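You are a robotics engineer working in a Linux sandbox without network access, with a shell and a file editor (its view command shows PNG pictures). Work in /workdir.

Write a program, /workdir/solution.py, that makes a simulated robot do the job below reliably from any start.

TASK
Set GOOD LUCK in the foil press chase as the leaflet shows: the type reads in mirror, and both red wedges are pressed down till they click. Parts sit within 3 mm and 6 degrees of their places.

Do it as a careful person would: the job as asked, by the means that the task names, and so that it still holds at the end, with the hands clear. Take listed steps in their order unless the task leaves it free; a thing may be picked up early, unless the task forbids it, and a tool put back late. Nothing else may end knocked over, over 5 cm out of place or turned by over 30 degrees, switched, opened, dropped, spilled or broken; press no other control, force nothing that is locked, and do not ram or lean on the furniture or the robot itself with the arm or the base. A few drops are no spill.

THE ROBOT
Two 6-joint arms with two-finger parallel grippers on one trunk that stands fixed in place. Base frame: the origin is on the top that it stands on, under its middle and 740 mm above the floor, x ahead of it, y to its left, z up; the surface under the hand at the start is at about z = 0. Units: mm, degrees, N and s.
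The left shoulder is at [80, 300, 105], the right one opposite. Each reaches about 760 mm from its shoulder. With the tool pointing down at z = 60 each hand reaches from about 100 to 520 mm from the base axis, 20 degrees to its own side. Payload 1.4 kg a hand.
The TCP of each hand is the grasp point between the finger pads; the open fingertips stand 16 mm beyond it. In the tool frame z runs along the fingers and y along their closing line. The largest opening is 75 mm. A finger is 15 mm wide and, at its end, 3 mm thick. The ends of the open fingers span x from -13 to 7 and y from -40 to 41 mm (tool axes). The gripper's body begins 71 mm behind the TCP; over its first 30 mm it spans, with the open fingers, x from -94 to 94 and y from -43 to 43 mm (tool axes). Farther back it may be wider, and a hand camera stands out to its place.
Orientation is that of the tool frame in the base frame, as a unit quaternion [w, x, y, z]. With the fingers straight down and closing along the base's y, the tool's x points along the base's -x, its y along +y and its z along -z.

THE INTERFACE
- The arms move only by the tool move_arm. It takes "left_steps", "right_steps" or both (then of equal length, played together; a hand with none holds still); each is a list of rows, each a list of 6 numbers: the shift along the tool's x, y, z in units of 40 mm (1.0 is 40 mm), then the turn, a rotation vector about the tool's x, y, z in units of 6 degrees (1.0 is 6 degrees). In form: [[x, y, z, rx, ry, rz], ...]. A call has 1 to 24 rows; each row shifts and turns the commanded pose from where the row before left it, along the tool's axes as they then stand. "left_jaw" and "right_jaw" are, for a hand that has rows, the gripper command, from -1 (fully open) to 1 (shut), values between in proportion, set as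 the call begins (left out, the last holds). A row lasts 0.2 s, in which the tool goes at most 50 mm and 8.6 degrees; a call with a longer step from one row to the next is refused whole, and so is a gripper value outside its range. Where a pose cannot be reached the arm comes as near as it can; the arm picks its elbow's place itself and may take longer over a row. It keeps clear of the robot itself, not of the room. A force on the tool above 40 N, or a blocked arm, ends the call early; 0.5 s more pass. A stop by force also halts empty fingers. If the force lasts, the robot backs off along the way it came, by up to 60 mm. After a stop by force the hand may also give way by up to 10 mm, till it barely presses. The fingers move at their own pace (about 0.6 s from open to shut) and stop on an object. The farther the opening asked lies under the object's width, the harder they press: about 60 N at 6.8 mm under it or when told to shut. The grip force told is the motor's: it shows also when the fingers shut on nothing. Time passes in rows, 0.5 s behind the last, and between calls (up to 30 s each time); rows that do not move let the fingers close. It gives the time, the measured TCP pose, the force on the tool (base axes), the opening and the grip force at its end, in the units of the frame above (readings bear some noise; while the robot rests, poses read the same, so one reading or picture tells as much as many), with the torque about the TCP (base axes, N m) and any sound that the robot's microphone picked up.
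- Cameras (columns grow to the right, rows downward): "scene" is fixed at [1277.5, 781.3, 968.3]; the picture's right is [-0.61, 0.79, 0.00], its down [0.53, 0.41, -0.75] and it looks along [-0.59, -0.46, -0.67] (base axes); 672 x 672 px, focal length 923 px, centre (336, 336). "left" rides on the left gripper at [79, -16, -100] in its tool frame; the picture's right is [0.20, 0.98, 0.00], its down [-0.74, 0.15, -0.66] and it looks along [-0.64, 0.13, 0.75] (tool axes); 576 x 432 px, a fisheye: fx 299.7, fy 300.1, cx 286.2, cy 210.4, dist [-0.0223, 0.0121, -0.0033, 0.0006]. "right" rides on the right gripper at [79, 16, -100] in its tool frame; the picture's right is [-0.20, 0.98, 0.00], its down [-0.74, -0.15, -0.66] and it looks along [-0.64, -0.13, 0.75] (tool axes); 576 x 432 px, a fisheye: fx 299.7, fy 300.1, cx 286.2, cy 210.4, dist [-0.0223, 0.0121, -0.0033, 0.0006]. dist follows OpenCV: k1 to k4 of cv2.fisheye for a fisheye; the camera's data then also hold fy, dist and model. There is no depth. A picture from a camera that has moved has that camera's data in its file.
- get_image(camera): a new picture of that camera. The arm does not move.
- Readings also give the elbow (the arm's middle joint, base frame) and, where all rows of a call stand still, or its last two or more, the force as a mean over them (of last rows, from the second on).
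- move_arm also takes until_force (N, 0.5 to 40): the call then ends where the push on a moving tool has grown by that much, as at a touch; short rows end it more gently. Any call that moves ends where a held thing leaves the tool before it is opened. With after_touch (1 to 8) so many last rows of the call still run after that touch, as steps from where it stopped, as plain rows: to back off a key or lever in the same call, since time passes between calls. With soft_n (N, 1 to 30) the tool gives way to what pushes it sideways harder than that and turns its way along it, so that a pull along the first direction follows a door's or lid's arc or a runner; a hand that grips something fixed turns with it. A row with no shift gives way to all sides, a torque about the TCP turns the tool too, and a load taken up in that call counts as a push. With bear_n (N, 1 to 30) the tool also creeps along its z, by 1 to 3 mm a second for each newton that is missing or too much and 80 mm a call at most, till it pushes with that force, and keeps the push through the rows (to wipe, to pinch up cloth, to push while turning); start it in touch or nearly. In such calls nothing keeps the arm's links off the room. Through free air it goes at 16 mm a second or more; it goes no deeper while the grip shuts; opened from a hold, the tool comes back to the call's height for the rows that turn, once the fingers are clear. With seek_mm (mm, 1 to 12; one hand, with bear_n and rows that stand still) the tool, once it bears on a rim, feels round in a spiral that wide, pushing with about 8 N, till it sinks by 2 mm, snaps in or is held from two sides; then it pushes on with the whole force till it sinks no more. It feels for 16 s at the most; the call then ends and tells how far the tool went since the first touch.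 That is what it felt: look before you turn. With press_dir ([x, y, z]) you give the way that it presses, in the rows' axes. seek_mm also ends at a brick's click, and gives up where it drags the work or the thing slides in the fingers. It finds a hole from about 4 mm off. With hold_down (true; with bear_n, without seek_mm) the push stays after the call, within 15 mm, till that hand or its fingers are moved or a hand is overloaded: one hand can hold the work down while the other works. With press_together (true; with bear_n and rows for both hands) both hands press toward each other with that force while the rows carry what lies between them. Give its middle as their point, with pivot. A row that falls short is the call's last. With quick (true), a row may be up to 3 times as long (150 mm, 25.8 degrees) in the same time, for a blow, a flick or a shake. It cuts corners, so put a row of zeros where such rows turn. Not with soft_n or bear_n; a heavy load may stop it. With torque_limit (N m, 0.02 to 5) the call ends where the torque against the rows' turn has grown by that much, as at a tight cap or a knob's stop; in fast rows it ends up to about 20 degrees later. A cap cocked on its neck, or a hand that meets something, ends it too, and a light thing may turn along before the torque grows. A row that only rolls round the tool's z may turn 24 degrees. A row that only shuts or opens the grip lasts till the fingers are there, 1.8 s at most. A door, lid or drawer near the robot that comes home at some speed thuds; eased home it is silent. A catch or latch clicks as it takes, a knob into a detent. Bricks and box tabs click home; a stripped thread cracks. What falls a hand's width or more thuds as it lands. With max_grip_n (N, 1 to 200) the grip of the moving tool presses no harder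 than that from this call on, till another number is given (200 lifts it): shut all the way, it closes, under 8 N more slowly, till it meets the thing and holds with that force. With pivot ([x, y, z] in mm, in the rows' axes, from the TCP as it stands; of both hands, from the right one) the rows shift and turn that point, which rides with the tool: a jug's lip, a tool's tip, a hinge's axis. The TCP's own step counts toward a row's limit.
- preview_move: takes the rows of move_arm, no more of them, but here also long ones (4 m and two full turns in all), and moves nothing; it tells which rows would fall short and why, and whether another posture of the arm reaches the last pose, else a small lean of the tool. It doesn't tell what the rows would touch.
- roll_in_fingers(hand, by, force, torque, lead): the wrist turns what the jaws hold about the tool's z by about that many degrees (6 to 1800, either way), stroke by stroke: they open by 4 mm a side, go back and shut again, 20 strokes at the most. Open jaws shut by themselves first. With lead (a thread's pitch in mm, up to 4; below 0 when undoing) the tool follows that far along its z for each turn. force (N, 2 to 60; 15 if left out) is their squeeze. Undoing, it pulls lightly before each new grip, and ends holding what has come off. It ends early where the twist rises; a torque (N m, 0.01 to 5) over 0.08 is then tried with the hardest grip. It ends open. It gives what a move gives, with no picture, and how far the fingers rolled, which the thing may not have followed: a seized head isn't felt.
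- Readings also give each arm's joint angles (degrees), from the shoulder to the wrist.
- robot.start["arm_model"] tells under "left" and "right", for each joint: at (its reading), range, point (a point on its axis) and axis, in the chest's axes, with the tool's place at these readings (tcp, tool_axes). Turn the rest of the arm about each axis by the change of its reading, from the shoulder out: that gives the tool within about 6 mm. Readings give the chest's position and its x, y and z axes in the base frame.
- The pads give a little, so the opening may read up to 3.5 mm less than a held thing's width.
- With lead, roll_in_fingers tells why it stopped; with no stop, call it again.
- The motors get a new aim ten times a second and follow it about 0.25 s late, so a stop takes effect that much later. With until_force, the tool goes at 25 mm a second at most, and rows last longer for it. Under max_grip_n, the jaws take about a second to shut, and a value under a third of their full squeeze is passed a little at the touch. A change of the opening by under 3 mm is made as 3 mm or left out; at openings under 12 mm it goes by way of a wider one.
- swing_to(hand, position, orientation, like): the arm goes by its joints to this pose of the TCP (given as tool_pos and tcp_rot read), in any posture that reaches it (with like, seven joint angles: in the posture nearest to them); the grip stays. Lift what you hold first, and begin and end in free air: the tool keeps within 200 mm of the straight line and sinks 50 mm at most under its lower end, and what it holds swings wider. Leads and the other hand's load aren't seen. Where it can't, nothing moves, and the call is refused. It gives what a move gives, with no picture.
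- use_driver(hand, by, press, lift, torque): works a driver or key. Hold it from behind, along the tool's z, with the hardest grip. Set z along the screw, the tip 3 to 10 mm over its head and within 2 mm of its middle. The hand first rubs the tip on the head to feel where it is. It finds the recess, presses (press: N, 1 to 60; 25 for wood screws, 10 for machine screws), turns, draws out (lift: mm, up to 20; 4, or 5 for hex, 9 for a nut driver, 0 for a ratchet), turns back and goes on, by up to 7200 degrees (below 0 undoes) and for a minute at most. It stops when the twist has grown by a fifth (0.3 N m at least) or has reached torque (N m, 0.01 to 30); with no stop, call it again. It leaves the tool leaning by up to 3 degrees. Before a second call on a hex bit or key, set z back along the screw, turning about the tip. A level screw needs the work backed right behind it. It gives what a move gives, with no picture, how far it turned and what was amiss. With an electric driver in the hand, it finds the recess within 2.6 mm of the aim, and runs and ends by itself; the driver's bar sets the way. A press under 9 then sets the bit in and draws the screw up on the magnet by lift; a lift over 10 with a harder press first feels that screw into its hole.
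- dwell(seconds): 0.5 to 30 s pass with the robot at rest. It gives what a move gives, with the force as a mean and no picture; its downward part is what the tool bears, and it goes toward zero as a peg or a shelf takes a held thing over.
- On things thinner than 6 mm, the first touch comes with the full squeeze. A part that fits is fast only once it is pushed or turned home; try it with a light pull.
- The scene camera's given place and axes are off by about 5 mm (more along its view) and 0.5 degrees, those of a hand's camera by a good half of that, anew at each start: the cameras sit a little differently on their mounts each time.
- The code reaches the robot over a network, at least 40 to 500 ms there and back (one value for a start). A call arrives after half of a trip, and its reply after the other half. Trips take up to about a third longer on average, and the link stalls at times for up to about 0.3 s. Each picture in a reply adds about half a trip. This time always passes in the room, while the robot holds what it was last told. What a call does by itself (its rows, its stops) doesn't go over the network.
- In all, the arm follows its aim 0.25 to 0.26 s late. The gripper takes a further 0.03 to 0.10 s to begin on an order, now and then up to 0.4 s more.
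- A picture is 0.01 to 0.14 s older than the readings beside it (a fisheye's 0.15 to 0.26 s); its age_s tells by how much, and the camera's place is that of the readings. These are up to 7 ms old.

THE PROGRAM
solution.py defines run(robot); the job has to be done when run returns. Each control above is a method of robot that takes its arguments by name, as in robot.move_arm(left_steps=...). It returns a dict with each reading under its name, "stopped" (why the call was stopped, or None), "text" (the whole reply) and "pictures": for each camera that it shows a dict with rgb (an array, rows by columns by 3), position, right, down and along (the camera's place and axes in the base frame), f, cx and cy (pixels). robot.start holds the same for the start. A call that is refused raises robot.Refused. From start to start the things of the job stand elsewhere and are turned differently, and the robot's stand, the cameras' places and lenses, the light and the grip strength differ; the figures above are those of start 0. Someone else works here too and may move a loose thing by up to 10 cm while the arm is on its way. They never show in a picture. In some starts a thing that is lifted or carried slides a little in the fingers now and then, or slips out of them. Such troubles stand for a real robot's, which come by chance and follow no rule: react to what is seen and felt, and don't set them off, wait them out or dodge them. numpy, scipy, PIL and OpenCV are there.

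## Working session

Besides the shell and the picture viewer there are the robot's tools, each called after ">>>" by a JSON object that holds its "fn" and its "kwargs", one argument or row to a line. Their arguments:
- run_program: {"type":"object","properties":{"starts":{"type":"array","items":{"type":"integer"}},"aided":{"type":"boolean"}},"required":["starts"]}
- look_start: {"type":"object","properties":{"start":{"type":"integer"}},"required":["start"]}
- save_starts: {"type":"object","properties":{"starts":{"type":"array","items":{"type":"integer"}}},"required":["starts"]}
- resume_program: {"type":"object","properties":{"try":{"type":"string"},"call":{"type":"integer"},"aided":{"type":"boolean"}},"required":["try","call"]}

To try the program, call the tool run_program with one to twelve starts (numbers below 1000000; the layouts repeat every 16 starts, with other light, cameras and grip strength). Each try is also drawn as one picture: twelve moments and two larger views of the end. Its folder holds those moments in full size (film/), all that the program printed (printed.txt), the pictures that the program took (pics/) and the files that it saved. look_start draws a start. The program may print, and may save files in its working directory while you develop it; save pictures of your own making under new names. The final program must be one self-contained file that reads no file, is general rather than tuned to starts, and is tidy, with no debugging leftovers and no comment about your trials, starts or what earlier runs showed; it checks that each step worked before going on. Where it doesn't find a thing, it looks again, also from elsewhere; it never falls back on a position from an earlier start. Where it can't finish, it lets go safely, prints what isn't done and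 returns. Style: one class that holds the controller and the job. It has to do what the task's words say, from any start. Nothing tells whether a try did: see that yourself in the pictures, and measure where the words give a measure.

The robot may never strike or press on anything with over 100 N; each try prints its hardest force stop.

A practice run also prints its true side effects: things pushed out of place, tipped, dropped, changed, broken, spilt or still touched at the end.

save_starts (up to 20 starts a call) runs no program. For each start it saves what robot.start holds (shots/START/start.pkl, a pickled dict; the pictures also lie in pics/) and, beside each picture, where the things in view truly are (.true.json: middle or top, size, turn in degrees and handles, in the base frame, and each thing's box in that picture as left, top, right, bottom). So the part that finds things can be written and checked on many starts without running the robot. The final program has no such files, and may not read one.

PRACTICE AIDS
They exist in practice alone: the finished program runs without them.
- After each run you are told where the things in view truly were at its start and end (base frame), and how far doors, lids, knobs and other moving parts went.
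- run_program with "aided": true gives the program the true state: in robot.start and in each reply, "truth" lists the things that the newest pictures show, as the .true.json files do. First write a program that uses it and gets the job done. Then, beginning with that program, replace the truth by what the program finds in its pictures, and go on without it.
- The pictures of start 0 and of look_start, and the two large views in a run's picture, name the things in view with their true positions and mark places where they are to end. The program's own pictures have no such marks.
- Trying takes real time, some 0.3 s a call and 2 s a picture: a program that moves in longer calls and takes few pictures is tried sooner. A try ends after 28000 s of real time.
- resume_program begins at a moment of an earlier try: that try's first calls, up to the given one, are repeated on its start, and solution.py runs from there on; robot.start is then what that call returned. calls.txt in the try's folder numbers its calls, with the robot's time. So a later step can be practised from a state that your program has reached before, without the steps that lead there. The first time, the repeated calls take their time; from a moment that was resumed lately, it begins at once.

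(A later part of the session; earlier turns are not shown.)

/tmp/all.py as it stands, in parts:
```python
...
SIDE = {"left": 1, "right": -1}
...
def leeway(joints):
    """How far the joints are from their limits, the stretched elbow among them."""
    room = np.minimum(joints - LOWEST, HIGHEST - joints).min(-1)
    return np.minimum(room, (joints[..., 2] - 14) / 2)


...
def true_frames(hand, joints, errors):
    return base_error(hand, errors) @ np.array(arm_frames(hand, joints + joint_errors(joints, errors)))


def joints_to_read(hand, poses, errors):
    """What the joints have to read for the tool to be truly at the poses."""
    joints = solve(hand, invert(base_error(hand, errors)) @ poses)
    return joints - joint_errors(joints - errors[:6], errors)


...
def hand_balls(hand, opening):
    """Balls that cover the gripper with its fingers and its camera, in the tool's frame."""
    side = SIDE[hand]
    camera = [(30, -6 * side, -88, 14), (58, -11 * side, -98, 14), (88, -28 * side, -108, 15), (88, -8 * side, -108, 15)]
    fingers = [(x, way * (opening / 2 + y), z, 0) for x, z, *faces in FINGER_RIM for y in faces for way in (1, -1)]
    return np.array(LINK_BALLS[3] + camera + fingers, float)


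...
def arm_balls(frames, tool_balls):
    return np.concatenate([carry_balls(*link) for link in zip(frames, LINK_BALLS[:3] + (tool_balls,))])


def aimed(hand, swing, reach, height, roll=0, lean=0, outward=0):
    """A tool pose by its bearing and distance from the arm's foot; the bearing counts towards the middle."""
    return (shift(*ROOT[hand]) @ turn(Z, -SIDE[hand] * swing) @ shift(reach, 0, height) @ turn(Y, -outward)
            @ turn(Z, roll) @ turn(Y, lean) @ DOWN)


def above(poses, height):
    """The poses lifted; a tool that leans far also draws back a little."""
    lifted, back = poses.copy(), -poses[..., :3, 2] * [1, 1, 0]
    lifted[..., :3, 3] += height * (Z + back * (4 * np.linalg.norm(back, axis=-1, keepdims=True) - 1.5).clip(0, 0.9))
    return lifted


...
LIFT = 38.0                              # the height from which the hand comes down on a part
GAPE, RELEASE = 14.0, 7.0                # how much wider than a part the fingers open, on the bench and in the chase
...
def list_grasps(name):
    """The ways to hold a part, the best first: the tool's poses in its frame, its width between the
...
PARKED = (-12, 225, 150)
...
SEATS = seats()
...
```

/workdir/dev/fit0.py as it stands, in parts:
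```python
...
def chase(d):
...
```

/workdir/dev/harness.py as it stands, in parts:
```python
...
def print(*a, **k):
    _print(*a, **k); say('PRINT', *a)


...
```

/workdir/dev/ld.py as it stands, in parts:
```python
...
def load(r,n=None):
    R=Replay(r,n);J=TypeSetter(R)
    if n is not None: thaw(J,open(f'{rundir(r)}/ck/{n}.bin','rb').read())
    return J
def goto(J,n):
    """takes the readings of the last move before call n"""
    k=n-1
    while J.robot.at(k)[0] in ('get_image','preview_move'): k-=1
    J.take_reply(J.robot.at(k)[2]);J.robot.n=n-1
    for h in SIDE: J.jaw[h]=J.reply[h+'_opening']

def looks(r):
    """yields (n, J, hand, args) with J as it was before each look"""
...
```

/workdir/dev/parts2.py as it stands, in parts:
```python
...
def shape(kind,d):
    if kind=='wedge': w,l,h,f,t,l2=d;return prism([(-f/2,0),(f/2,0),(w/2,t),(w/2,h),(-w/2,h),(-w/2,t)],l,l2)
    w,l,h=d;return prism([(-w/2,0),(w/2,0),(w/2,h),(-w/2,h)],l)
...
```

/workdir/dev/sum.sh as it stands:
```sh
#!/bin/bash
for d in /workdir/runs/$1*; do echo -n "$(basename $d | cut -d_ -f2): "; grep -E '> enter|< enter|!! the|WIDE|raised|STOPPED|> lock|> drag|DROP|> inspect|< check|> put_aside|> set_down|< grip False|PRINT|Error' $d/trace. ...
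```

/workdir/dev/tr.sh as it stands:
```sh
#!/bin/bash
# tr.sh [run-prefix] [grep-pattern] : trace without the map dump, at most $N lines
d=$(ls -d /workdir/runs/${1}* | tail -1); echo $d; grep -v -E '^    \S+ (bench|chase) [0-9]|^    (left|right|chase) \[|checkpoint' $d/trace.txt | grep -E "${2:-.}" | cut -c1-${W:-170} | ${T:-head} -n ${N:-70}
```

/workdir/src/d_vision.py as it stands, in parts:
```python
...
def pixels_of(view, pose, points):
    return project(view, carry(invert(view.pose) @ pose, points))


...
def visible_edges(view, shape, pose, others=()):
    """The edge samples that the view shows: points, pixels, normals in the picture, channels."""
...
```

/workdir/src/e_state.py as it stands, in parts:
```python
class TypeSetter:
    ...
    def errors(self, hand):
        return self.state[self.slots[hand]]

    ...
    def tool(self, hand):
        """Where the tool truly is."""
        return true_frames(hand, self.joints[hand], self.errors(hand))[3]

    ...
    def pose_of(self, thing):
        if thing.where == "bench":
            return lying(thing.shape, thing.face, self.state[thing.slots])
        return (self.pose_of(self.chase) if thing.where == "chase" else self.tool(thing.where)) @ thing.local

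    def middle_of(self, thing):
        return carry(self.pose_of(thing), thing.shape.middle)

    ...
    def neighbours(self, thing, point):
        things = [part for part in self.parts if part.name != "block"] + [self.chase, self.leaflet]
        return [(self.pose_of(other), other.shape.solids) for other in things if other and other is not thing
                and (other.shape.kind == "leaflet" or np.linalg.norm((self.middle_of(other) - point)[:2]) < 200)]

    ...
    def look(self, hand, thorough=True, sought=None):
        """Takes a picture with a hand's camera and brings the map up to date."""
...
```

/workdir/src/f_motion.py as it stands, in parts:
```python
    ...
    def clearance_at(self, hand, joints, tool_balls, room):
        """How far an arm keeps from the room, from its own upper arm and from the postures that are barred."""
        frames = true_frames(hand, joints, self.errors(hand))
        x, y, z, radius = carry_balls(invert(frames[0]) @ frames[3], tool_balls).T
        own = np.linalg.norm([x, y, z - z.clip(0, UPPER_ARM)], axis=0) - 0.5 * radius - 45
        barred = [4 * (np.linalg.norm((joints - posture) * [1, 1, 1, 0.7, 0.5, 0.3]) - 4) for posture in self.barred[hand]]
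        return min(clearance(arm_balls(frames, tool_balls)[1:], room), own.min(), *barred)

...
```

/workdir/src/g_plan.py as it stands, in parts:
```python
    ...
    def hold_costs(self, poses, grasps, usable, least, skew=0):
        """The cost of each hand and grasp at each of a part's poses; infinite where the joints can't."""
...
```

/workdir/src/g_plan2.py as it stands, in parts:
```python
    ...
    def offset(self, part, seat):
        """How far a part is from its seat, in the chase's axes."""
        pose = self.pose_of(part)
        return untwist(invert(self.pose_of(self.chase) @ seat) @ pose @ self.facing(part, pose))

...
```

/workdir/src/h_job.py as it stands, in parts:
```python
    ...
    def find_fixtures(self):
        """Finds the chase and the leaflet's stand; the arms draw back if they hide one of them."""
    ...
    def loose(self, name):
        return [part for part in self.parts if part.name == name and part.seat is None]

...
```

>>> {"fn": "run_program", "kwargs": {
  "starts": [96,97,98,99,100,101,102,103]
}}

```text
start 96: the program ran to its end; ended at 1071 s after 681 calls; force stops 0; side effects: none; picture: runs/037_start96/film.png
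truly, at the start (base frame, mm): line spacing bar middle [796.0, 248.0, 5.0], turned -29.0 degrees; end spacer middle [299.0, 209.0, 10.0], turned 18.0 degrees; letter g type block middle [501.0, 42.0, 12.0], turned -46.0 degrees; letter o type block middle [703.0, 166.0, 12.0], turned -119.0 degrees; letter o type block middle [338.0, -5.0, 12.0], turned -145.0 degrees; letter d type block middle [445.0, 78.0, 12.0], turned 150.0 degrees; end spacer middle [220.0, 56.0, 10.0], turned 100.0 degrees; letter l type block middle [490.0, 345.0, 12.0], turned -11.0 degrees; letter u type block middle [105.0, 79.0, 12.0], turned 27.0 degrees; letter c type block middle [551.0, 95.0, 12.0], turned -80.0 degrees; letter k type block middle [652.0, 7.0, 12.0], turned -165.0 degrees; locking wedge middle [175.0, 189.0, 7.0], turned -71.0 degrees; locking wedge middle [350.0, 264.0, 7.0], turned 55.0 degrees; leaflet middle [479.0, -148.0, 133.0], turned 180.0 degrees; letter t type block middle [230.0, 140.0, 12.0], turned 176.0 degrees; letter e type block middle [610.0, 200.0, 12.0], turned 180.0 degrees
truly, at the end (base frame, mm): line spacing bar middle [450.0, 165.0, 11.0], turned 0.0 degrees; end spacer middle [398.0, 143.0, 16.0], turned 0.0 degrees; letter g type block middle [415.0, 143.0, 18.0], turned -180.0 degrees; letter o type block middle [460.0, 143.0, 18.0], turned 0.0 degrees; letter o type block middle [437.0, 143.0, 18.0], turned -180.0 degrees; letter d type block middle [482.0, 143.0, 18.0], turned -180.0 degrees; end spacer middle [398.0, 187.0, 16.0], turned -180.0 degrees; letter l type block middle [413.0, 187.0, 18.0], turned -180.0 degrees; letter u type block middle [435.0, 187.0, 18.0], turned -180.0 degrees; letter c type block middle [457.0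, 187.0, 18.0], turned 180.0 degrees; letter k type block middle [481.0, 187.0, 18.0], turned 180.0 degrees; locking wedge middle [501.0, 143.0, 17.0], turned 0.0 degrees; locking wedge middle [501.0, 187.0, 17.0], turned -180.0 degrees; letter t type block middle [230.0, 140.0, 12.0], turned 176.0 degrees; leaflet middle [479.0, -148.0, 133.0], turned 180.0 degrees; leaflet middle [450.0, -571.0, 133.0], turned 0.0 degrees
GOOD LUCK is set, and both wedges have clicked.

start 97: the program ran to its end; ended at 736 s after 476 calls; force stops 0; side effects: none; picture: runs/037_start97/film.png
truly, at the start (base frame, mm): line spacing bar middle [338.0, 232.0, 5.0], turned -6.0 degrees; end spacer middle [340.0, -314.0, 10.0], turned 30.0 degrees; letter o type block middle [312.0, 132.0, 12.0], turned 108.0 degrees; letter o type block middle [137.0, 110.0, 12.0], turned 176.0 degrees; letter d type block middle [387.0, -148.0, 12.0], turned -97.0 degrees; end spacer middle [349.0, 5.0, 10.0], turned 83.0 degrees; letter l type block middle [138.0, 173.0, 12.0], turned -34.0 degrees; letter u type block middle [108.0, -31.0, 12.0], turned -105.0 degrees; letter c type block middle [304.0, 385.0, 12.0], turned 88.0 degrees; letter k type block middle [264.0, 137.0, 12.0], turned -112.0 degrees; locking wedge middle [316.0, -144.0, 7.0], turned -35.0 degrees; locking wedge middle [352.0, 75.0, 7.0], turned 108.0 degrees; letter t type block middle [260.0, -220.0, 12.0], turned -94.0 degrees; letter e type block middle [200.0, 160.0, 12.0], turned -90.0 degrees; leaflet middle [557.0, -31.0, 133.0], turned -97.0 degrees
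truly, at the end (base frame, mm): line spacing bar middle [235.0, 0.0, 11.0], turned -90.0 degrees; end spacer middle [213.0, -53.0, 16.0], turned 90.0 degrees; letter g type block middle [257.0, -35.0, 18.0], turned -90.0 degrees; letter o type block middle [257.0, 10.0, 18.0], turned 90.0 degrees; letter o type block middle [257.0, -13.0, 18.0], turned -90.0 degrees; letter d type block middle [257.0, 32.0, 18.0], turned -90.0 degrees; end spacer middle [257.0, -52.0, 16.0], turned 90.0 degrees; letter l type block middle [213.0, -37.0, 18.0], turned -90.0 degrees; letter u type block middle [213.0, -15.0, 18.0], turned -90.0 degrees; letter c type block middle [213.0, 7.0, 18.0], turned -90.0 degrees; letter k type block middle [213.0, 31.0, 18.0], turned -90.0 degrees; locking wedge middle [213.0, 51.0, 17.0], turned 90.0 degrees; locking wedge middle [257.0, 51.0, 17.0], turned -90.0 degrees; letter t type block middle [260.0, -220.0, 12.0], turned -94.0 degrees; letter e type block middle [200.0, 160.0, 12.0], turned -90.0 degrees; leaflet middle [557.0, -31.0, 133.0], turned -97.0 degrees
GOOD LUCK is set, and both wedges have clicked.

start 98: the program ran to its end; ended at 789 s after 501 calls; force stops 0; side effects: none; picture: runs/037_start98/film.png
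truly, at the start (base frame, mm): line spacing bar middle [153.0, 199.0, 5.0], turned 23.0 degrees; end spacer middle [143.0, -279.0, 10.0], turned -128.0 degrees; letter g type block middle [384.0, 130.0, 12.0], turned 94.0 degrees; letter o type block middle [202.0, 130.0, 12.0], turned -171.0 degrees; letter o type block middle [149.0, 82.0, 12.0], turned -154.0 degrees; letter d type block middle [192.0, -320.0, 12.0], turned -116.0 degrees; end spacer middle [150.0, -17.0, 10.0], turned -30.0 degrees; letter l type block middle [346.0, 175.0, 12.0], turned -51.0 degrees; letter u type block middle [228.0, -121.0, 12.0], turned 82.0 degrees; letter c type block middle [420.0, 1.0, 12.0], turned 31.0 degrees; letter k type block middle [234.0, 343.0, 12.0], turned -16.0 degrees; locking wedge middle [411.0, -81.0, 7.0], turned 122.0 degrees; locking wedge middle [408.0, -288.0, 7.0], turned 159.0 degrees; letter t type block middle [310.0, -220.0, 12.0], turned -94.0 degrees; letter e type block middle [250.0, 160.0, 12.0], turned -90.0 degrees; leaflet middle [589.0, -33.0, 133.0], turned -85.0 degrees
truly, at the end (base frame, mm): line spacing bar middle [285.0, 0.0, 11.0], turned -90.0 degrees; end spacer middle [263.0, -52.0, 16.0], turned 90.0 degrees; letter g type block middle [307.0, -35.0, 18.0], turned -90.0 degrees; letter o type block middle [307.0, -13.0, 18.0], turned -90.0 degrees; letter o type block middle [307.0, 10.0, 18.0], turned -90.0 degrees; letter d type block middle [307.0, 32.0, 18.0], turned -90.0 degrees; end spacer middle [307.0, -52.0, 16.0], turned 90.0 degrees; letter l type block middle [263.0, -37.0, 18.0], turned -90.0 degrees; letter u type block middle [263.0, -15.0, 18.0], turned -90.0 degrees; letter c type block middle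 [263.0, 7.0, 18.0], turned -90.0 degrees; letter k type block middle [263.0, 31.0, 18.0], turned -90.0 degrees; locking wedge middle [307.0, 51.0, 17.0], turned -91.0 degrees; locking wedge middle [263.0, 51.0, 17.0], turned -90.0 degrees; letter t type block middle [310.0, -220.0, 12.0], turned -94.0 degrees; letter e type block middle [250.0, 160.0, 12.0], turned -90.0 degrees; leaflet middle [589.0, -33.0, 133.0], turned -85.0 degrees
GOOD LUCK is set, and both wedges have clicked.

start 99: the program ran to its end; ended at 10 s after 6 calls; force stops 0; side effects: none; picture: runs/037_start99/film.png
truly, at the start (base frame, mm): line spacing bar middle [204.0, 118.0, 5.0], turned -29.0 degrees; end spacer middle [449.0, -510.0, 10.0], turned 30.0 degrees; letter g type block middle [308.0, -87.0, 12.0], turned 57.0 degrees; letter o type block middle [112.0, -30.0, 12.0], turned -150.0 degrees; letter o type block middle [466.0, -347.0, 12.0], turned -165.0 degrees; letter d type block middle [619.0, -521.0, 12.0], turned -119.0 degrees; end spacer middle [460.0, -158.0, 10.0], turned -2.0 degrees; letter l type block middle [162.0, -111.0, 12.0], turned 34.0 degrees; letter u type block middle [555.0, -245.0, 12.0], turned -148.0 degrees; letter c type block middle [497.0, -187.0, 12.0], turned -74.0 degrees; letter k type block middle [352.0, -57.0, 12.0], turned 169.0 degrees; locking wedge middle [707.0, -346.0, 7.0], turned 90.0 degrees; locking wedge middle [473.0, -560.0, 7.0], turned -27.0 degrees; letter t type block middle [516.0, -361.0, 12.0], turned -49.0 degrees; letter e type block middle [205.0, -134.0, 12.0], turned -45.0 degrees; leaflet middle [518.0, 58.0, 133.0], turned -50.0 degrees
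truly, at the end (base frame, mm): line spacing bar middle [204.0, 118.0, 5.0], turned -29.0 degrees; end spacer middle [449.0, -510.0, 10.0], turned 30.0 degrees; letter g type block middle [308.0, -87.0, 12.0], turned 57.0 degrees; letter o type block middle [112.0, -30.0, 12.0], turned -150.0 degrees; letter o type block middle [466.0, -347.0, 12.0], turned -165.0 degrees; letter d type block middle [619.0, -521.0, 12.0], turned -119.0 degrees; end spacer middle [460.0, -158.0, 10.0], turned -2.0 degrees; letter l type block middle [162.0, -111.0, 12.0], turned 34.0 degrees; letter u type block middle [555.0, -245.0, 12.0], turned -148.0 degrees; letter c type block middle [497.0, -187.0, 12.0], turned -74.0 degrees; letter k type block middle [352.0, -57.0, 12.0], turned 169.0 degrees; locking wedge middle [707.0, -346.0, 7.0], turned 90.0 degrees; locking wedge middle [473.0, -560.0, 7.0], turned -27.0 degrees; letter e type block middle [205.0, -134.0, 12.0], turned -45.0 degrees; letter t type block middle [516.0, -361.0, 12.0], turned -49.0 degrees; leaflet middle [518.0, 58.0, 133.0], turned -50.0 degrees
Stopped: no free way
While drawing back: no free way
Not done: bar, spacer, spacer, G, O, O, D, L, U, C, K, wedge, wedge

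start 100: the program ran to its end; ended at 1175 s after 717 calls; force stops 0; side effects: none; picture: runs/037_start100/film.png
truly, at the start (base frame, mm): line spacing bar middle [396.0, 107.0, 5.0], turned -113.0 degrees; end spacer middle [396.0, -4.0, 10.0], turned 131.0 degrees; letter g type block middle [275.0, 236.0, 12.0], turned 126.0 degrees; letter o type block middle [159.0, 38.0, 12.0], turned -68.0 degrees; letter o type block middle [408.0, -172.0, 12.0], turned -121.0 degrees; letter d type block middle [199.0, 179.0, 12.0], turned -172.0 degrees; end spacer middle [329.0, -351.0, 10.0], turned -62.0 degrees; letter l type block middle [412.0, 341.0, 12.0], turned -129.0 degrees; letter u type block middle [75.0, -100.0, 12.0], turned 82.0 degrees; letter c type block middle [227.0, 390.0, 12.0], turned 118.0 degrees; letter k type block middle [358.0, 283.0, 12.0], turned 129.0 degrees; locking wedge middle [382.0, -255.0, 7.0], turned -71.0 degrees; locking wedge middle [470.0, -304.0, 7.0], turned -70.0 degrees; letter t type block middle [310.0, -220.0, 12.0], turned -94.0 degrees; letter e type block middle [250.0, 160.0, 12.0], turned -90.0 degrees; leaflet middle [584.0, 68.0, 133.0], turned -98.0 degrees
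truly, at the end (base frame, mm): line spacing bar middle [285.0, 0.0, 11.0], turned -90.0 degrees; end spacer middle [263.0, -52.0, 16.0], turned 90.0 degrees; letter g type block middle [307.0, -35.0, 18.0], turned -90.0 degrees; letter o type block middle [307.0, 10.0, 18.0], turned -90.0 degrees; letter o type block middle [307.0, -13.0, 18.0], turned -90.0 degrees; letter d type block middle [307.0, 32.0, 18.0], turned -90.0 degrees; end spacer middle [307.0, -52.0, 16.0], turned 90.0 degrees; letter l type block middle [263.0, -37.0, 18.0], turned -90.0 degrees; letter u type block middle [263.0, -15.0, 18.0], turned -90.0 degrees; letter c type block middle [263.0, 7.0, 18.0], turned -90.0 degrees; letter k type block middle [263.0, 31.0, 18.0], turned -90.0 degrees; locking wedge middle [307.0, 51.0, 17.0], turned 90.0 degrees; locking wedge middle [263.0, 51.0, 17.0], turned 90.0 degrees; letter t type block middle [310.0, -220.0, 12.0], turned -94.0 degrees; letter e type block middle [250.0, 160.0, 12.0], turned -91.0 degrees; leaflet middle [584.0, 68.0, 133.0], turned -98.0 degrees
GOOD LUCK is set, and both wedges have clicked.

start 101: the program ran to its end; ended at 850 s after 539 calls; force stops 0; side effects: none; picture: runs/037_start101/film.png
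truly, at the start (base frame, mm): line spacing bar middle [435.0, 276.0, 5.0], turned -69.0 degrees; end spacer middle [461.0, -74.0, 10.0], turned 178.0 degrees; letter g type block middle [332.0, 164.0, 12.0], turned -175.0 degrees; letter o type block middle [432.0, 89.0, 12.0], turned -143.0 degrees; letter o type block middle [428.0, 19.0, 12.0], turned -8.0 degrees; letter d type block middle [450.0, 152.0, 12.0], turned 134.0 degrees; end spacer middle [323.0, -114.0, 10.0], turned 35.0 degrees; letter l type block middle [130.0, 30.0, 12.0], turned -72.0 degrees; letter u type block middle [180.0, -312.0, 12.0], turned -125.0 degrees; letter c type block middle [343.0, 306.0, 12.0], turned -61.0 degrees; letter k type block middle [208.0, 275.0, 12.0], turned 107.0 degrees; locking wedge middle [383.0, 105.0, 7.0], turned 79.0 degrees; locking wedge middle [376.0, 16.0, 7.0], turned 32.0 degrees; letter t type block middle [310.0, -170.0, 12.0], turned -94.0 degrees; letter e type block middle [250.0, 210.0, 12.0], turned -90.0 degrees; leaflet middle [605.0, 23.0, 133.0], turned -97.0 degrees
truly, at the end (base frame, mm): line spacing bar middle [285.0, 50.0, 11.0], turned -90.0 degrees; end spacer middle [263.0, -2.0, 16.0], turned 90.0 degrees; letter g type block middle [307.0, 15.0, 18.0], turned -90.0 degrees; letter o type block middle [307.0, 37.0, 18.0], turned 90.0 degrees; letter o type block middle [307.0, 60.0, 18.0], turned 90.0 degrees; letter d type block middle [307.0, 82.0, 18.0], turned -90.0 degrees; end spacer middle [307.0, -2.0, 16.0], turned 90.0 degrees; letter l type block middle [263.0, 13.0, 18.0], turned -90.0 degrees; letter u type block middle [263.0, 35.0, 18.0], turned -90.0 degrees; letter c type block middle [263.0, 57.0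, 18.0], turned -90.0 degrees; letter k type block middle [263.0, 81.0, 18.0], turned -90.0 degrees; locking wedge middle [263.0, 101.0, 17.0], turned 90.0 degrees; locking wedge middle [307.0, 101.0, 17.0], turned 90.0 degrees; letter e type block middle [250.0, 210.0, 12.0], turned -90.0 degrees; letter t type block middle [310.0, -170.0, 12.0], turned -94.0 degrees
GOOD LUCK is set, and both wedges have clicked.

start 102: the program ran to its end; ended at 201 s after 90 calls; force stops 0; side effects: none; picture: runs/037_start102/film.png
truly, at the start (base frame, mm): line spacing bar middle [126.0, -69.0, 5.0], turned 91.0 degrees; end spacer middle [373.0, -320.0, 10.0], turned -36.0 degrees; letter g type block middle [330.0, -336.0, 12.0], turned 103.0 degrees; letter o type block middle [300.0, 166.0, 12.0], turned -97.0 degrees; letter o type block middle [217.0, -102.0, 12.0], turned -66.0 degrees; letter d type block middle [261.0, -463.0, 12.0], turned 83.0 degrees; letter l type block middle [391.0, -147.0, 12.0], turned -136.0 degrees; letter u type block middle [442.0, -254.0, 12.0], turned -41.0 degrees; letter c type block middle [138.0, 68.0, 12.0], turned 83.0 degrees; letter k type block middle [204.0, -37.0, 12.0], turned 148.0 degrees; locking wedge middle [426.0, -374.0, 7.0], turned 112.0 degrees; locking wedge middle [199.0, -548.0, 7.0], turned 119.0 degrees; letter t type block middle [310.0, -420.0, 12.0], turned -94.0 degrees; leaflet middle [611.0, -250.0, 133.0], turned -78.0 degrees; letter e type block middle [250.0, -40.0, 12.0], turned -90.0 degrees
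truly, at the end (base frame, mm): line spacing bar middle [285.0, -200.0, 11.0], turned 90.0 degrees; end spacer middle [307.0, -252.0, 16.0], turned -90.0 degrees; letter g type block middle [330.0, -336.0, 12.0], turned 103.0 degrees; letter o type block middle [300.0, 166.0, 12.0], turned -97.0 degrees; letter o type block middle [217.0, -102.0, 12.0], turned -66.0 degrees; letter d type block middle [261.0, -463.0, 12.0], turned 83.0 degrees; end spacer middle [142.0, -241.0, 10.0], turned -102.0 degrees; letter l type block middle [391.0, -147.0, 12.0], turned -136.0 degrees; letter u type block middle [442.0, -254.0, 12.0], turned -41.0 degrees; letter c type block middle [138.0, 68.0, 12.0], turned 83.0 degrees; letter k type block middle [204.0, -37.0, 12.0], turned 148.0 degrees; locking wedge middle [426.0, -374.0, 7.0], turned 112.0 degrees; locking wedge middle [199.0, -548.0, 7.0], turned 119.0 degrees; letter t type block middle [310.0, -420.0, 12.0], turned -94.0 degrees; letter e type block middle [250.0, -40.0, 12.0], turned -90.0 degrees; leaflet middle [611.0, -250.0, 133.0], turned -78.0 degrees
Stopped: the spacer: it is out of reach
Not done: spacer, spacer, G, O, O, D, L, U, C, K, wedge, wedge

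start 103: the program ran to its end; ended at 792 s after 517 calls; force stops 0; side effects: none; picture: runs/037_start103/film.png
truly, at the start (base frame, mm): line spacing bar middle [424.0, 496.0, 5.0], turned -135.0 degrees; end spacer middle [414.0, -17.0, 10.0], turned 5.0 degrees; letter g type block middle [154.0, 171.0, 12.0], turned -42.0 degrees; letter o type block middle [412.0, 124.0, 12.0], turned -165.0 degrees; letter d type block middle [335.0, -30.0, 12.0], turned -80.0 degrees; end spacer middle [243.0, -208.0, 10.0], turned 147.0 degrees; letter l type block middle [418.0, 245.0, 12.0], turned 2.0 degrees; letter u type block middle [165.0, -199.0, 12.0], turned 5.0 degrees; letter c type block middle [361.0, 242.0, 12.0], turned 175.0 degrees; letter k type block middle [284.0, 392.0, 12.0], turned 56.0 degrees; locking wedge middle [423.0, 58.0, 7.0], turned 58.0 degrees; locking wedge middle [408.0, 191.0, 7.0], turned 66.0 degrees; letter e type block middle [250.0, 260.0, 12.0], turned -90.0 degrees; letter t type block middle [310.0, -120.0, 12.0], turned -94.0 degrees; leaflet middle [572.0, 133.0, 133.0], turned -93.0 degrees
truly, at the end (base frame, mm): line spacing bar middle [285.0, 100.0, 11.0], turned 90.0 degrees; end spacer middle [307.0, 48.0, 16.0], turned 90.0 degrees; letter g type block middle [307.0, 65.0, 18.0], turned -90.0 degrees; letter o type block middle [307.0, 87.0, 18.0], turned 90.0 degrees; letter o type block middle [307.0, 110.0, 18.0], turned 90.0 degrees; letter d type block middle [307.0, 133.0, 18.0], turned -90.0 degrees; end spacer middle [263.0, 48.0, 16.0], turned -90.0 degrees; letter l type block middle [263.0, 63.0, 18.0], turned -90.0 degrees; letter u type block middle [263.0,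 85.0, 18.0], turned -90.0 degrees; letter c type block middle [263.0, 107.0, 18.0], turned -90.0 degrees; letter k type block middle [263.0, 131.0, 18.0], turned -90.0 degrees; locking wedge middle [307.0, 151.0, 17.0], turned 90.0 degrees; locking wedge middle [263.0, 151.0, 17.0], turned 90.0 degrees; letter e type block middle [250.0, 260.0, 12.0], turned -90.0 degrees; letter t type block middle [310.0, -120.0, 12.0], turned -94.0 degrees; leaflet middle [572.0, 133.0, 133.0], turned -93.0 degrees
GOOD LUCK is set, and both wedges have clicked.
```

```bash
cd /workdir; W=900 dev/sum.sh 037; N=30 W=170 dev/tr.sh 037_start99; tail -5 runs/037_start99/trace.txt | cut -c1-170; N=45 W=190 dev/tr.sh 037_start102 'look|plan|grip|raised|SEATED|!!'
```

```text
start100:  bar[38 SLIP bar][38 enter: the bar slipped out of the fingers][38 insert: the bar slipped out of the fingers] bar+ spacer+ spacer+.[134 SLIP G][134 set_down: the G slipped out of the fingers]i.i.i. G+ O+ O+ D+. L+. U+ C+.[520 SLIP K] K+ check=True... wedge+.. wedge+ check=True OK

start101: (26 nogrip) bar- bar+ spacer+. spacer+. G+ O+ O+. D+ L+ U+ C+ K+ check=True. wedge+.. wedge+ check=True OK

start102:  bar+ spacer+(drag)[89 plan_drag: it is out of reach][89 drag: it is out of reach](drag)[89 plan_drag: it is out of reach][89 drag: it is out of reach](drag)[89 plan_drag: it is out of reach][89 drag: it is out of reach](drag)[89 plan_drag: it is out of reach][89 drag: it is out of reach](drag)[89 plan_drag: it is out of reach][89 drag: it is out of reach](drag)[89 plan_drag: it is out of reach][89 drag: it is out of reach]PRINT Stopped: the spacer: it is out of reachPRINT Not done: spacer, spacer, G, O, O, D, L, U, C, K, wedge, wedge

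start103:  bar+ spacer+ spacer+ G+ O+ O+ D+ L+. U+. C+ K+ check=True. wedge+.. wedge+ check=True OK

start96: (drag)(drag)(56 nogrip)(drag) bar- bar- bar-[114 insert: it would not go in](aside). bar+ spacer+ spacer+. G+ O+i(278 nogrip). O+ D+. L+ U+. C+. K+ check=True(531 nogrip)[537 grip: no free way][538 grip: no free way].. wedge+.. wedge+ check=True OK

start97:  bar+ spacer+ spacer+. G+ O+ O+ D+ L+ U+ C+ K+ check=True. wedge+.. wedge+ check=True OK

start98:  bar+ spacer+. spacer+ G+ O+ O+ D+ L+. U+ C+ K+ check=True.. wedge+.. wedge+ check=True OK

start99: [5 find_fixtures: no free way]PRINT Stopped: no free wayPRINT While drawing back: no free wayPRINT Not done: bar, spacer, spacer, G, O, O, D, L, U, C, K, wedge, wedge

/workdir/runs/037_start99
[0] 0s > find_fixtures
[5] ! find_fixtures raised no free way
PRINT Stopped: no free way
[5] 0s > let_go
[5] 0s > recover
PRINT While drawing back: no free way
PRINT Not done: bar, spacer, spacer, G, O, O, D, L, U, C, K, wedge, wedge
PRINT Stopped: no free way
[5] 0s > let_go
[5] 0s > recover
PRINT While drawing back: no free way
PRINT Not done: bar, spacer, spacer, G, O, O, D, L, U, C, K, wedge, wedge
/workdir/runs/037_start102
  [12] look right [ 271.2 -245.   131.1]h-122 C L  NEW [('wedge', 1, 425, -373), ('block', 0, 315, -419), ('G', 0, 329, -336), ('U', 0, 442, -253), ('L', 0, 391, -146), ('O', 0, 217, -101), 
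  [14] look right [ 320.7 -150.   128.7]h-105 C L U L O K bar NEW [('E', 0, 251, -39)]  0.6s
  [17] look right [ 275.7 -355.2   89.9]h-105 - L wedge G NEW [('D', 0, 261, -462), ('T', 0, 310, -419), ('spacer', 0, 143, -240)] GONE ['block'] 1.0s
  [19] look right [248.7  27.2  90.1]h-30 - - O K bar E NEW [('C', 0, 137, 70), ('O', 0, 301, 170)]  0.7s
  [21] look right [327.3 -27.8  90.9]h-45 C - O bar E   0.4s
  [24] look right [162.4  66.9  87.6]h-15 - - bar C   0.2s
  [27] look right [ 272.5 -240.9   89.6]h-75 C - G U spacer spacer   0.7s
  [30] look right [ 319.  -449.7   89.4]h105 - - wedge D T NEW [('wedge', 1, 198, -545)]  0.7s
[30] 63s > plan <bar> [0. 0. 6.]h0 0
[30] < plan <right lean -5 seats True n 1 skew 0 goal [ 285. -200.]> cpu 1.1
[32] 63s > grip <bar> <right lean -5 seats True n 1 skew 0 goal [ 285. -200.]>
  [37] look right [128.1 -67.1  55.5]h-89 C - O K bar E   0.3s
  [39] look right [128.6 -67.3  19.1]h-89 - - bar   0.1s
  [41] look right [128.1 -67.5  17.7]h-89 - - bar   0.1s
[42] < grip True cpu 0.7
  [46] look right [ 285.5 -195.8   60.2]h-90 C - U L O bar^ spacer   1.0s
  [48] look right [ 286.7 -196.3   43.5]h-90 C - bar^   0.1s
  [59] look right [ 285.1 -198.2   60.2]h-90 C - U L O spacer   0.8s
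  [62] look right [ 252.4 -190.6  131.6]h-105 C L G U spacer bar* E   0.4s
[62] SEATED bar [-1.3  0.7 -0.9  3.3 -1.3 -0.6]
[62] 115s > plan <spacer> [52.3 22.   6. ]h0 0
[62] < plan <right lean -0 seats True n 1 skew 0 goal [ 307. -252.]> cpu 2.7
[62] 115s > plan <spacer> [52.3 22.   6. ]h0 0
[62] < plan <right lean -15 seats False n 2 skew 0 goal [ 380. -225.]> cpu 2.2
[63] 115s > grip <spacer> <right lean -0 seats True n 1 skew 0 goal [ 307. -252.]>
  [66] look right [ 371.5 -318.5   68.4]h144 - - wedge G U spacer D T wedge   0.5s
  [68] look right [ 372.2 -318.5   29.1]h144 - - spacer   0.1s
  [70] look right [ 372.8 -319.2   28.9]h144 - - spacer   0.1s
  [72] look right [ 371.8 -319.9   27.4]h143 - - spacer   0.1s
[73] < grip True cpu 1.0
  [76] look right [ 309.9 -254.1   71.5]h89 C - wedge U spacer^ bar* spacer   0.5s
  [78] look right [ 307.8 -247.8   49.7]h89 C - spacer^   0.1s
  [89] look right [ 306.2 -252.8   68.4]h89 C - wedge U spacer* bar* spacer   0.4s
[89] 167s > plan <spacer> [52.3 22.   6. ]h0 0
[89] < plan None cpu 1.9
[89] 167s > plan <spacer> [52.3 22.   6. ]h0 15
[89] < plan None cpu 1.8
[89] 167s > plan <spacer> [52.3 22.   6. ]h0 -15
[89] < plan None cpu 1.8
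[89] 167s > plan <spacer> [52.3 22.   6. ]h0 30
[89] < plan None cpu 1.6
[89] 167s > plan <spacer> [52.3 22.   6. ]h0 -30
[89] < plan None cpu 1.9
[89] 167s > plan <spacer> [52.3 22.   6. ]h0 42
[89] < plan None cpu 1.6
```

View /workdir/runs/037_start99/film.png

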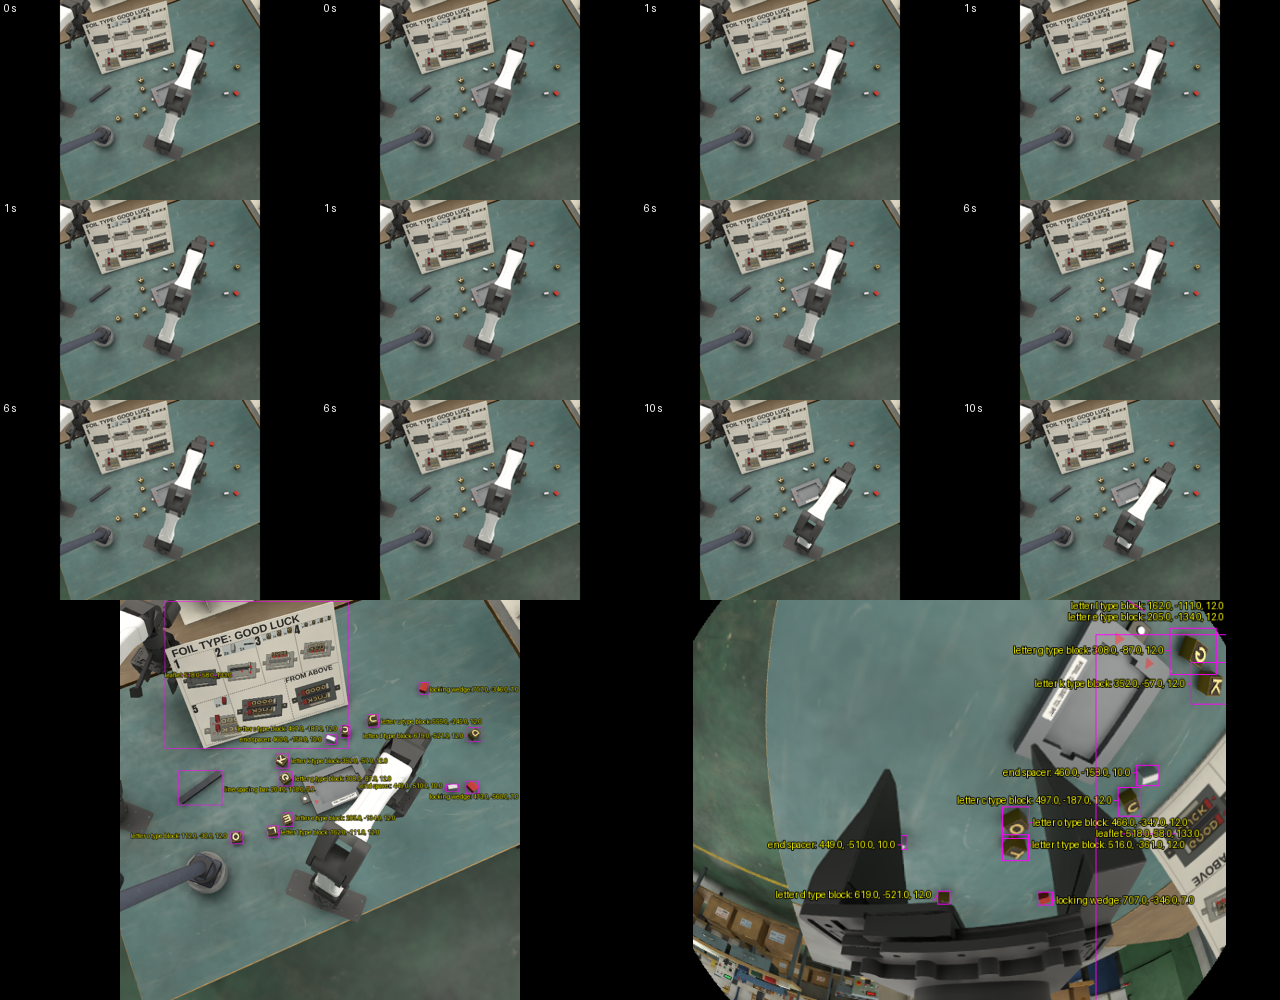

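```bash
cd /workdir && cat > dev/t_way3.py <<'EOF'
J=load('037_start99')
try: J.find_fixtures()
except Exception as e: print('exc',repr(e))
print(J.chase and J.state[J.chase.slots], J.leaflet and J.state[J.leaflet.slots], list(J.outlook))
for h in SIDE:
  room=J.room(h);balls=hand_balls(h,J.jaw[h]);g=aimed(h,*PARKED,roll=-SIDE[h]*40)
  print(h,J.joints[h],J.tool(h)[:3,3],J.errors(h)[12:18])
  for name,j in (('start',J.joints[h]),('goal',joints_to_read(h,g,J.errors(h))),('park',joints_to_read(h,aimed(h,*PARKED),J.errors(h)))):
    fr=true_frames(h,j,J.errors(h));b=arm_balls(fr,balls)[1:]
    depths=(room.planes[..., :3] @ b[:, :3].T + room.planes[..., 3:]).max(1) - b[:, 3]
    i=np.unravel_index(depths.argmin(),depths.shape)
    print(name,round(J.clearance_at(h,j,balls,room),1),i,b[i[1]],len(room.planes),leeway(j))
EOF
dev/py dev/t_way3.py; python - <<'EOF'
import pickle,cv2,numpy as np
L=pickle.load(open('/workdir/runs/037_start99/log.pkl','rb'))
print([(l[0],list(l[1])) for l in L])
ims=[cv2.imdecode(p['rgb'],1)[...,::-1] for c,p in L[0][2]['pictures'].items()]
ims=[cv2.resize(i,(int(i.shape[1]*500/i.shape[0]),500)) for i in ims]
cv2.imwrite('/workdir/dev/m0.png',np.hstack(ims))
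EOF
```

```text
[0] 0s > find_fixtures
[5] ! find_fixtures raised no free way
exc RuntimeError('no free way')
None [447.03   1.   -49.68] ['left', 'right']
left [-0.04 25.65 75.4  79.5  90.39  0.32] [399.93 301.12 115.08] [ 0.24  0.01  0.68 -0.   -0.01  0.  ]
start -25.8 (np.int64(10), np.int64(84)) [441.48 251.78 135.26   0.  ] 11 8.501804180635276
goal 32.6 (np.int64(10), np.int64(11)) [373.65 331.65 316.25  45.  ] 11 7.020565628163112
park 52.3 (np.int64(10), np.int64(100)) [385.36 308.38 200.     0.  ] 11 7.073331940620562
right [ 0.37 26.34 73.45 81.89 89.67  0.36] [ 397.72 -296.57  120.15] [ 0.14  0.01  0.71  0.   -0.01  0.  ]
start 53.0 (np.int64(7), np.int64(0)) [ 151.29 -299.4   249.01   44.  ] 11 6.1138196197197345
goal 69.6 (np.int64(7), np.int64(0)) [  73.23 -301.32  265.57   44.  ] 11 7.03691471551744
park 55.3 (np.int64(3), np.int64(100)) [ 360.64 -424.68  200.      0.  ] 11 7.088903745201804
[('start', []), ('get_image', ['camera']), ('get_image', ['camera']), ('get_image', ['camera']), ('get_image', ['camera']), ('get_image', ['camera']), ('move_arm', ['right_steps'])]
```

View /workdir/dev/m0.png

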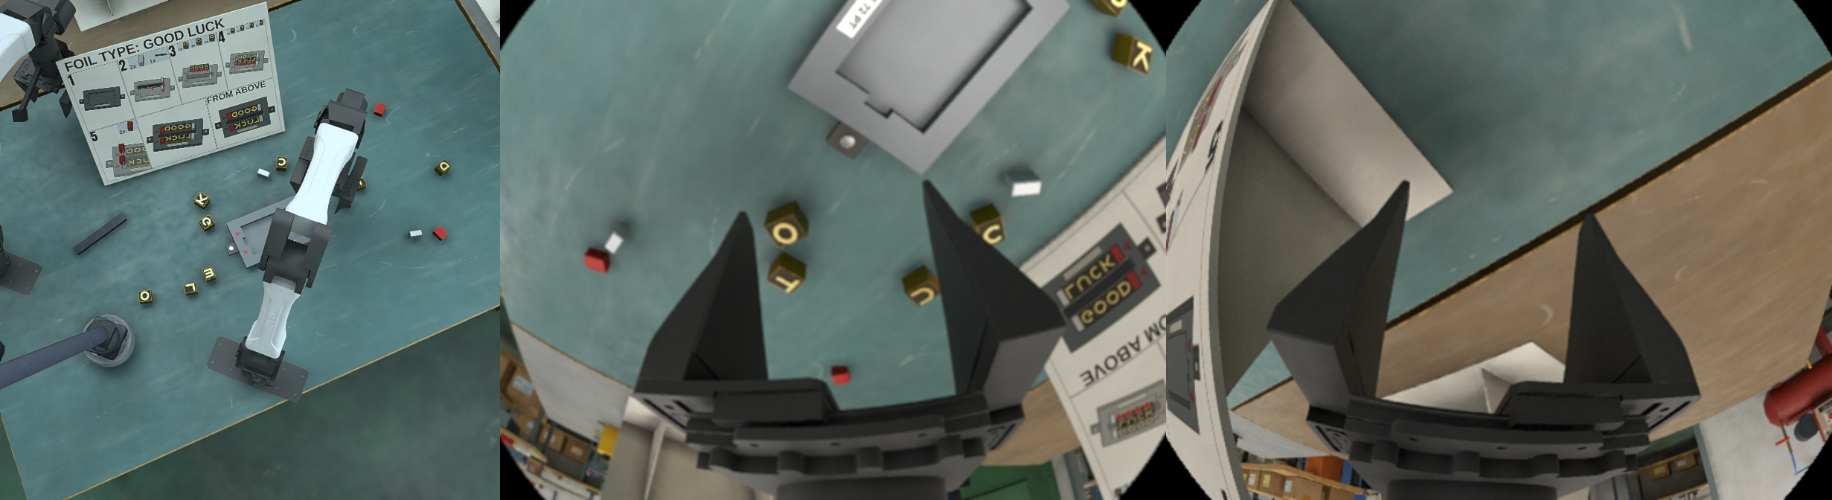

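```bash
cd /workdir && ls runs/037_start102/ck; grep -h "grip <spacer>" -A2 runs/*_start54/trace.txt runs/*_start38/trace.txt | cut -c1-150 | head -14; tail -4 runs/037_start102/trace.txt | cut -c1-200; cat > dev/t_reach.py <<'EOF'
J=load('037_start102',89);goto(J,90)
part=J.loose('spacer')[0];seat=SEATS[2][1]
print(J.middle_of(part),part.face,J.dead_ends,J.swings,J.barred)
g=list_grasps('spacer')
costs=J.hold_costs(J.pose_of(part)[None],g,g.on_face[0],1.5).reshape(2,-1)
for s,h in enumerate(SIDE):
    room=J.room(h,part,parked=True);res=[]
    for i in np.nonzero(np.isfinite(costs[s]))[0]:
        tool=J.pose_of(part)@g.poses[i];balls=hand_balls(h,g.widths[i]+GAPE);w=[]
        for ht in (0,12,LIFT):
            j=joints_to_read(h,above(tool,ht),J.errors(h));fr=true_frames(h,j,J.errors(h));b=arm_balls(fr,balls)[1:]
            depths=(room.planes[..., :3] @ b[:, :3].T + room.planes[..., 3:]).max(1) - b[:, 3]
            apart = np.linalg.norm(b[:, None, :3] - room.balls[:, :3], axis=-1) - b[:, 3:] - room.balls[:, 3]
            d=depths[1:]
            w.append((round(min(J.clearance_at(h,j,balls,room),9),1),ht,'solid',round(d.min(),1),[int(x) for x in np.unravel_index(d.argmin(),d.shape)],'arm',round(apart.min(),1),[int(x) for x in np.unravel_index(apart.argmin(),apart.shape)],j.round().tolist()))
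        res.append(min(w))
    print(h,len(res))
    for r in sorted(res,reverse=True)[:5]: print('  ',str(r).replace('np.float64',''))
EOF
dev/py dev/t_reach.py
```

```text
30.bin
62.bin
[44] 66s > grip <spacer> <right lean -0 seats True n 1 skew 0 goal [ 309. -255.]>
  [47] look right [ 374.6 -321.7   67.5]h145 - - D T G U wedge spacer   0.8s
  [49] look right [ 376.6 -322.6   31.4]h145 - - spacer   0.1s
--
[69] 107s > grip <spacer> <right lean -15 seats False n 2 skew 0 goal [ 280. -350.]>
  [73] look right [ 150.7 -244.3   58.9]h168 C - O spacer   0.5s
  [75] look right [ 146.5 -244.2   21.1]h168 C - spacer   0.1s
--
[87] 132s > grip <spacer> <right lean -5 seats True n 1 skew 0 goal [ 266. -253.]>
  [90] look right [ 284.5 -350.4   66. ]h149 C - D U spacer* spacer wedge   0.5s
  [92] look right [ 283.6 -350.1   29.1]h149 C - spacer   0.1s
--
[62] 98s > grip <spacer> <right nip [ -0. -11.  17.] z [ 0.  0. -1.] skew 0 stroke [-13.  69.   0.]>
  [64] look right [ 378.1 -312.1   57.8]h-125 C - wedge G spacer U bar*   0.5s
    wedge bench 1 [ 197.1 -545.1    7. ] -61.2
    chase [ 285.21 -199.57  -90.38] leaflet [ 520.99 -269.36  -78.47]
    left [ 0.   -0.01 -0.01 -0.   -0.    0.    0.   -0.   -0.   -0.   -0.    0.    0.21 -0.01  0.69 -0.   -0.01 -0.    0.2   0.1   1.6  -0.7 ]
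    right [-0.01  0.21  0.26 -0.77  0.74  1.29 -0.12  0.02 -0.03  0.13  0.01 -0.06 -0.97  1.83 -0.56  0.21 -0.89  0.    0.4   0.23  1.43 -1.04]
Traceback (most recent call last):
  File "/tmp/_run_13733.py", line 2, in <module>
    J=load('037_start102',89);goto(J,90)
  File "<string>", line 31, in load
FileNotFoundError: [Errno 2] No such file or directory: '/workdir/runs/037_start102/ck/89.bin'
```

```bash
cd /workdir && sed -i "1s/.*/for n,J,hand,a in looks('037_start102'): pass/" dev/t_reach.py && dev/py dev/t_reach.py
```

```text
[ 142.67 -238.91    9.5 ] 0 {'left': [], 'right': []} {'left': [np.float64(0.48043784031417647)], 'right': [np.float64(0.36046120099492895), np.float64(-5.542051665130749), np.float64(21.2971931428662
left 164
   ((6.9), 12, 'solid', (6.9), [13, 32], 'arm', (18.3), [12, 0], [75.0, 31.0, 98.0, 4.0, 68.0, -19.0])
   ((5.6), 0, 'solid', (5.6), [6, 100], 'arm', (10.6), [12, 0], [76.0, 34.0, 95.0, 3.0, 69.0, -19.0])
   ((4.6), 12, 'solid', (4.6), [13, 32], 'arm', (15.5), [12, 0], [75.0, 31.0, 97.0, 4.0, 68.0, -19.0])
   ((4.3), 0, 'solid', (8.1), [6, 100], 'arm', (14.6), [12, 0], [76.0, 34.0, 96.0, 2.0, 69.0, -19.0])
   ((4.3), 0, 'solid', (7.2), [13, 32], 'arm', (17.2), [12, 0], [76.0, 34.0, 97.0, 2.0, 68.0, -19.0])
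right 685
   (9, 0, 'solid', (12.6), [6, 24], 'arm', (417.0), [31, 0], [17.0, -21.0, 145.0, 61.0, 87.0, 29.0])
   (9, 0, 'solid', (11.9), [6, 32], 'arm', (418.1), [31, 0], [15.0, -16.0, 144.0, 62.0, 84.0, 27.0])
   (9, 0, 'solid', (10.7), [6, 32], 'arm', (419.4), [31, 0], [14.0, -15.0, 143.0, 62.0, 84.0, 26.0])
   (9, 0, 'solid', (9.8), [6, 24], 'arm', (416.9), [31, 0], [16.0, -17.0, 145.0, 63.0, 84.0, 28.0])
   ((8.7), 0, 'solid', (10.3), [6, 32], 'arm', (419.5), [31, 0], [13.0, -12.0, 143.0, 64.0, 82.0, 25.0])
```

```bash
cd /workdir && N=22 W=170 dev/tr.sh 037_start102 '^ *\[(7[6-9]|8[0-9])\]|held' | grep -v '> plan'; grep -E "^    spacer" runs/037_start102/trace.txt; cat dev/raw.py; cat > /tmp/q.py <<'EOF'
for n,J,hand,a in looks('037_start102'): pass
v=J.look(hand,*a)
p=[p for p in J.parts if p.name=='spacer' and p.where=='chase'][0]
print(J.offset(p,p.seat))
z=6;im=cv2.resize((255*(v.image/255)**.8).astype(np.uint8)[...,::-1],None,fx=z,fy=z,interpolation=cv2.INTER_CUBIC);ims=[]
for pose in (None,J.pose_of(p),J.pose_of(J.chase)@p.seat):
    i2=im.copy()
    if pose is not None:
        for q in visible_edges(v,p.shape,pose,J.neighbours(p,pose[:3,3])).pixels: cv2.circle(i2,tuple(np.round((q+.5)*z).astype(int)),2,(255,255,0),-1)
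    c=(pixels_of(v,J.pose_of(p),p.shape.middle)*z).astype(int);R=260
    ims.append(cv2.copyMakeBorder(i2,R,R,R,R,0)[c[1]:c[1]+2*R,c[0]:c[0]+2*R])
cv2.imwrite('/workdir/dev/m0.png',np.hstack(ims))
EOF
dev/py /tmp/q.py
```

```text
/workdir/runs/037_start102
    held bar True [-0.  -0.2  0.5  0.1 -0.5 -0.3] 
    held bar True [ 0.1 -0.2  0.6  0.1 -0.5 -0.3] 
    held spacer True [ 0.9 -0.3 -0.1 -0.  -2.4 -0. ] 
  [76] look right [ 309.9 -254.1   71.5]h89 C - wedge U spacer^ bar* spacer   0.5s
[76] 142s > enter <spacer> [52.3 22.   6. ]h0 0
    [77] stage spacer at [-4.5 -3.9 16.9 -7.  -0.2 -0.3] F [-0.4 -0.2  1.1] open 24.2
    held spacer True [ 0.9 -0.3 -0.1  0.  -2.3 -0.1] 
  [78] look right [ 307.8 -247.8   49.7]h89 C - spacer^   0.1s
    [80] stage spacer at [-4.4 -3.9  9.  -6.8 -0.1 -0.1] F [-0.6  0.4  3.1] open 24.2
    [81] stage spacer at [-3.9  1.   5.5 -6.7 -0.  -0.5] F [ 0.1 -1.6  0. ] open 24.2
    [82] stage spacer at [-4.  -0.2  1.1 -4.1 -0.1 -0.2] F [ 0.  -0.1  1.7] open 24.2
    [83] stage spacer at [-4.6 -0.3  0.3 -0.1 -0.  -0. ] F [1.7 3.2 3.6] open 24.2
    [84] stage spacer at [ 1.9 -0.1  0.1  0.2 -0.3 -0.3] F [-1.5 -0.9  1.3] open 24.2
    [85] stage spacer at [ 0.4 -0.4  0.1  0.1 -0.1 -0.1] F [0.5 1.2 3. ] open 24.2
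[85] < enter True cpu 0.2
  [89] look right [ 306.2 -252.8   68.4]h89 C - wedge U spacer* bar* spacer   0.4s
[89] 167s > survey fn [ 306.66 -251.96   13.01] 40 4
[89] < survey <rec> cpu 0.0
[89] 167s > survey fn [ 285.21 -199.57   16.  ] 300 30 spacer
[89] < survey <spacer> <spacer> cpu 0.0
[89] < plan None cpu 1.9
    spacer chase 0 [ 306.7 -252.    13. ] 88.7
    spacer bench 0 [ 142.7 -238.9    9.5] 76.1
# raw.py RUN n:x,y,r ...  (coordinates as in the 2x overlays) -> raw crops
R=Replay(sys.argv[1]);ims=[]
for a in sys.argv[2:]:
    n,*c=a.split(':');p=list(unstrip(R.at(int(n))[2])['pictures'].values())[0]
    im=cv2.resize(p['rgb'][...,::-1],None,fx=2,fy=2,interpolation=cv2.INTER_CUBIC)
    if c:
        x,y,r=map(int,c[0].split(',')) if c[0] else (576,380,260)
        im=cv2.resize(cv2.copyMakeBorder(im,r,r,r,r,0)[y:y+2*r,x:x+2*r],(640,640),interpolation=cv2.INTER_CUBIC)
    elif len(sys.argv)>3: im=cv2.resize(im,None,fx=.6,fy=.6,interpolation=cv2.INTER_AREA)
    im=im.copy();cv2.putText(im,n,(3,22),0,.8,(0,255,255),2);ims.append(im)
cv2.imwrite('/workdir/dev/m0.png',mont(ims,min(len(ims),2 if len(ims)<5 else 3)))
  [89] look right [ 306.2 -252.8   68.4]h89 C - wedge U spacer* bar* spacer   0.4s
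[-1.58 -0.47 -2.31 -1.39  8.99 -1.16]
```

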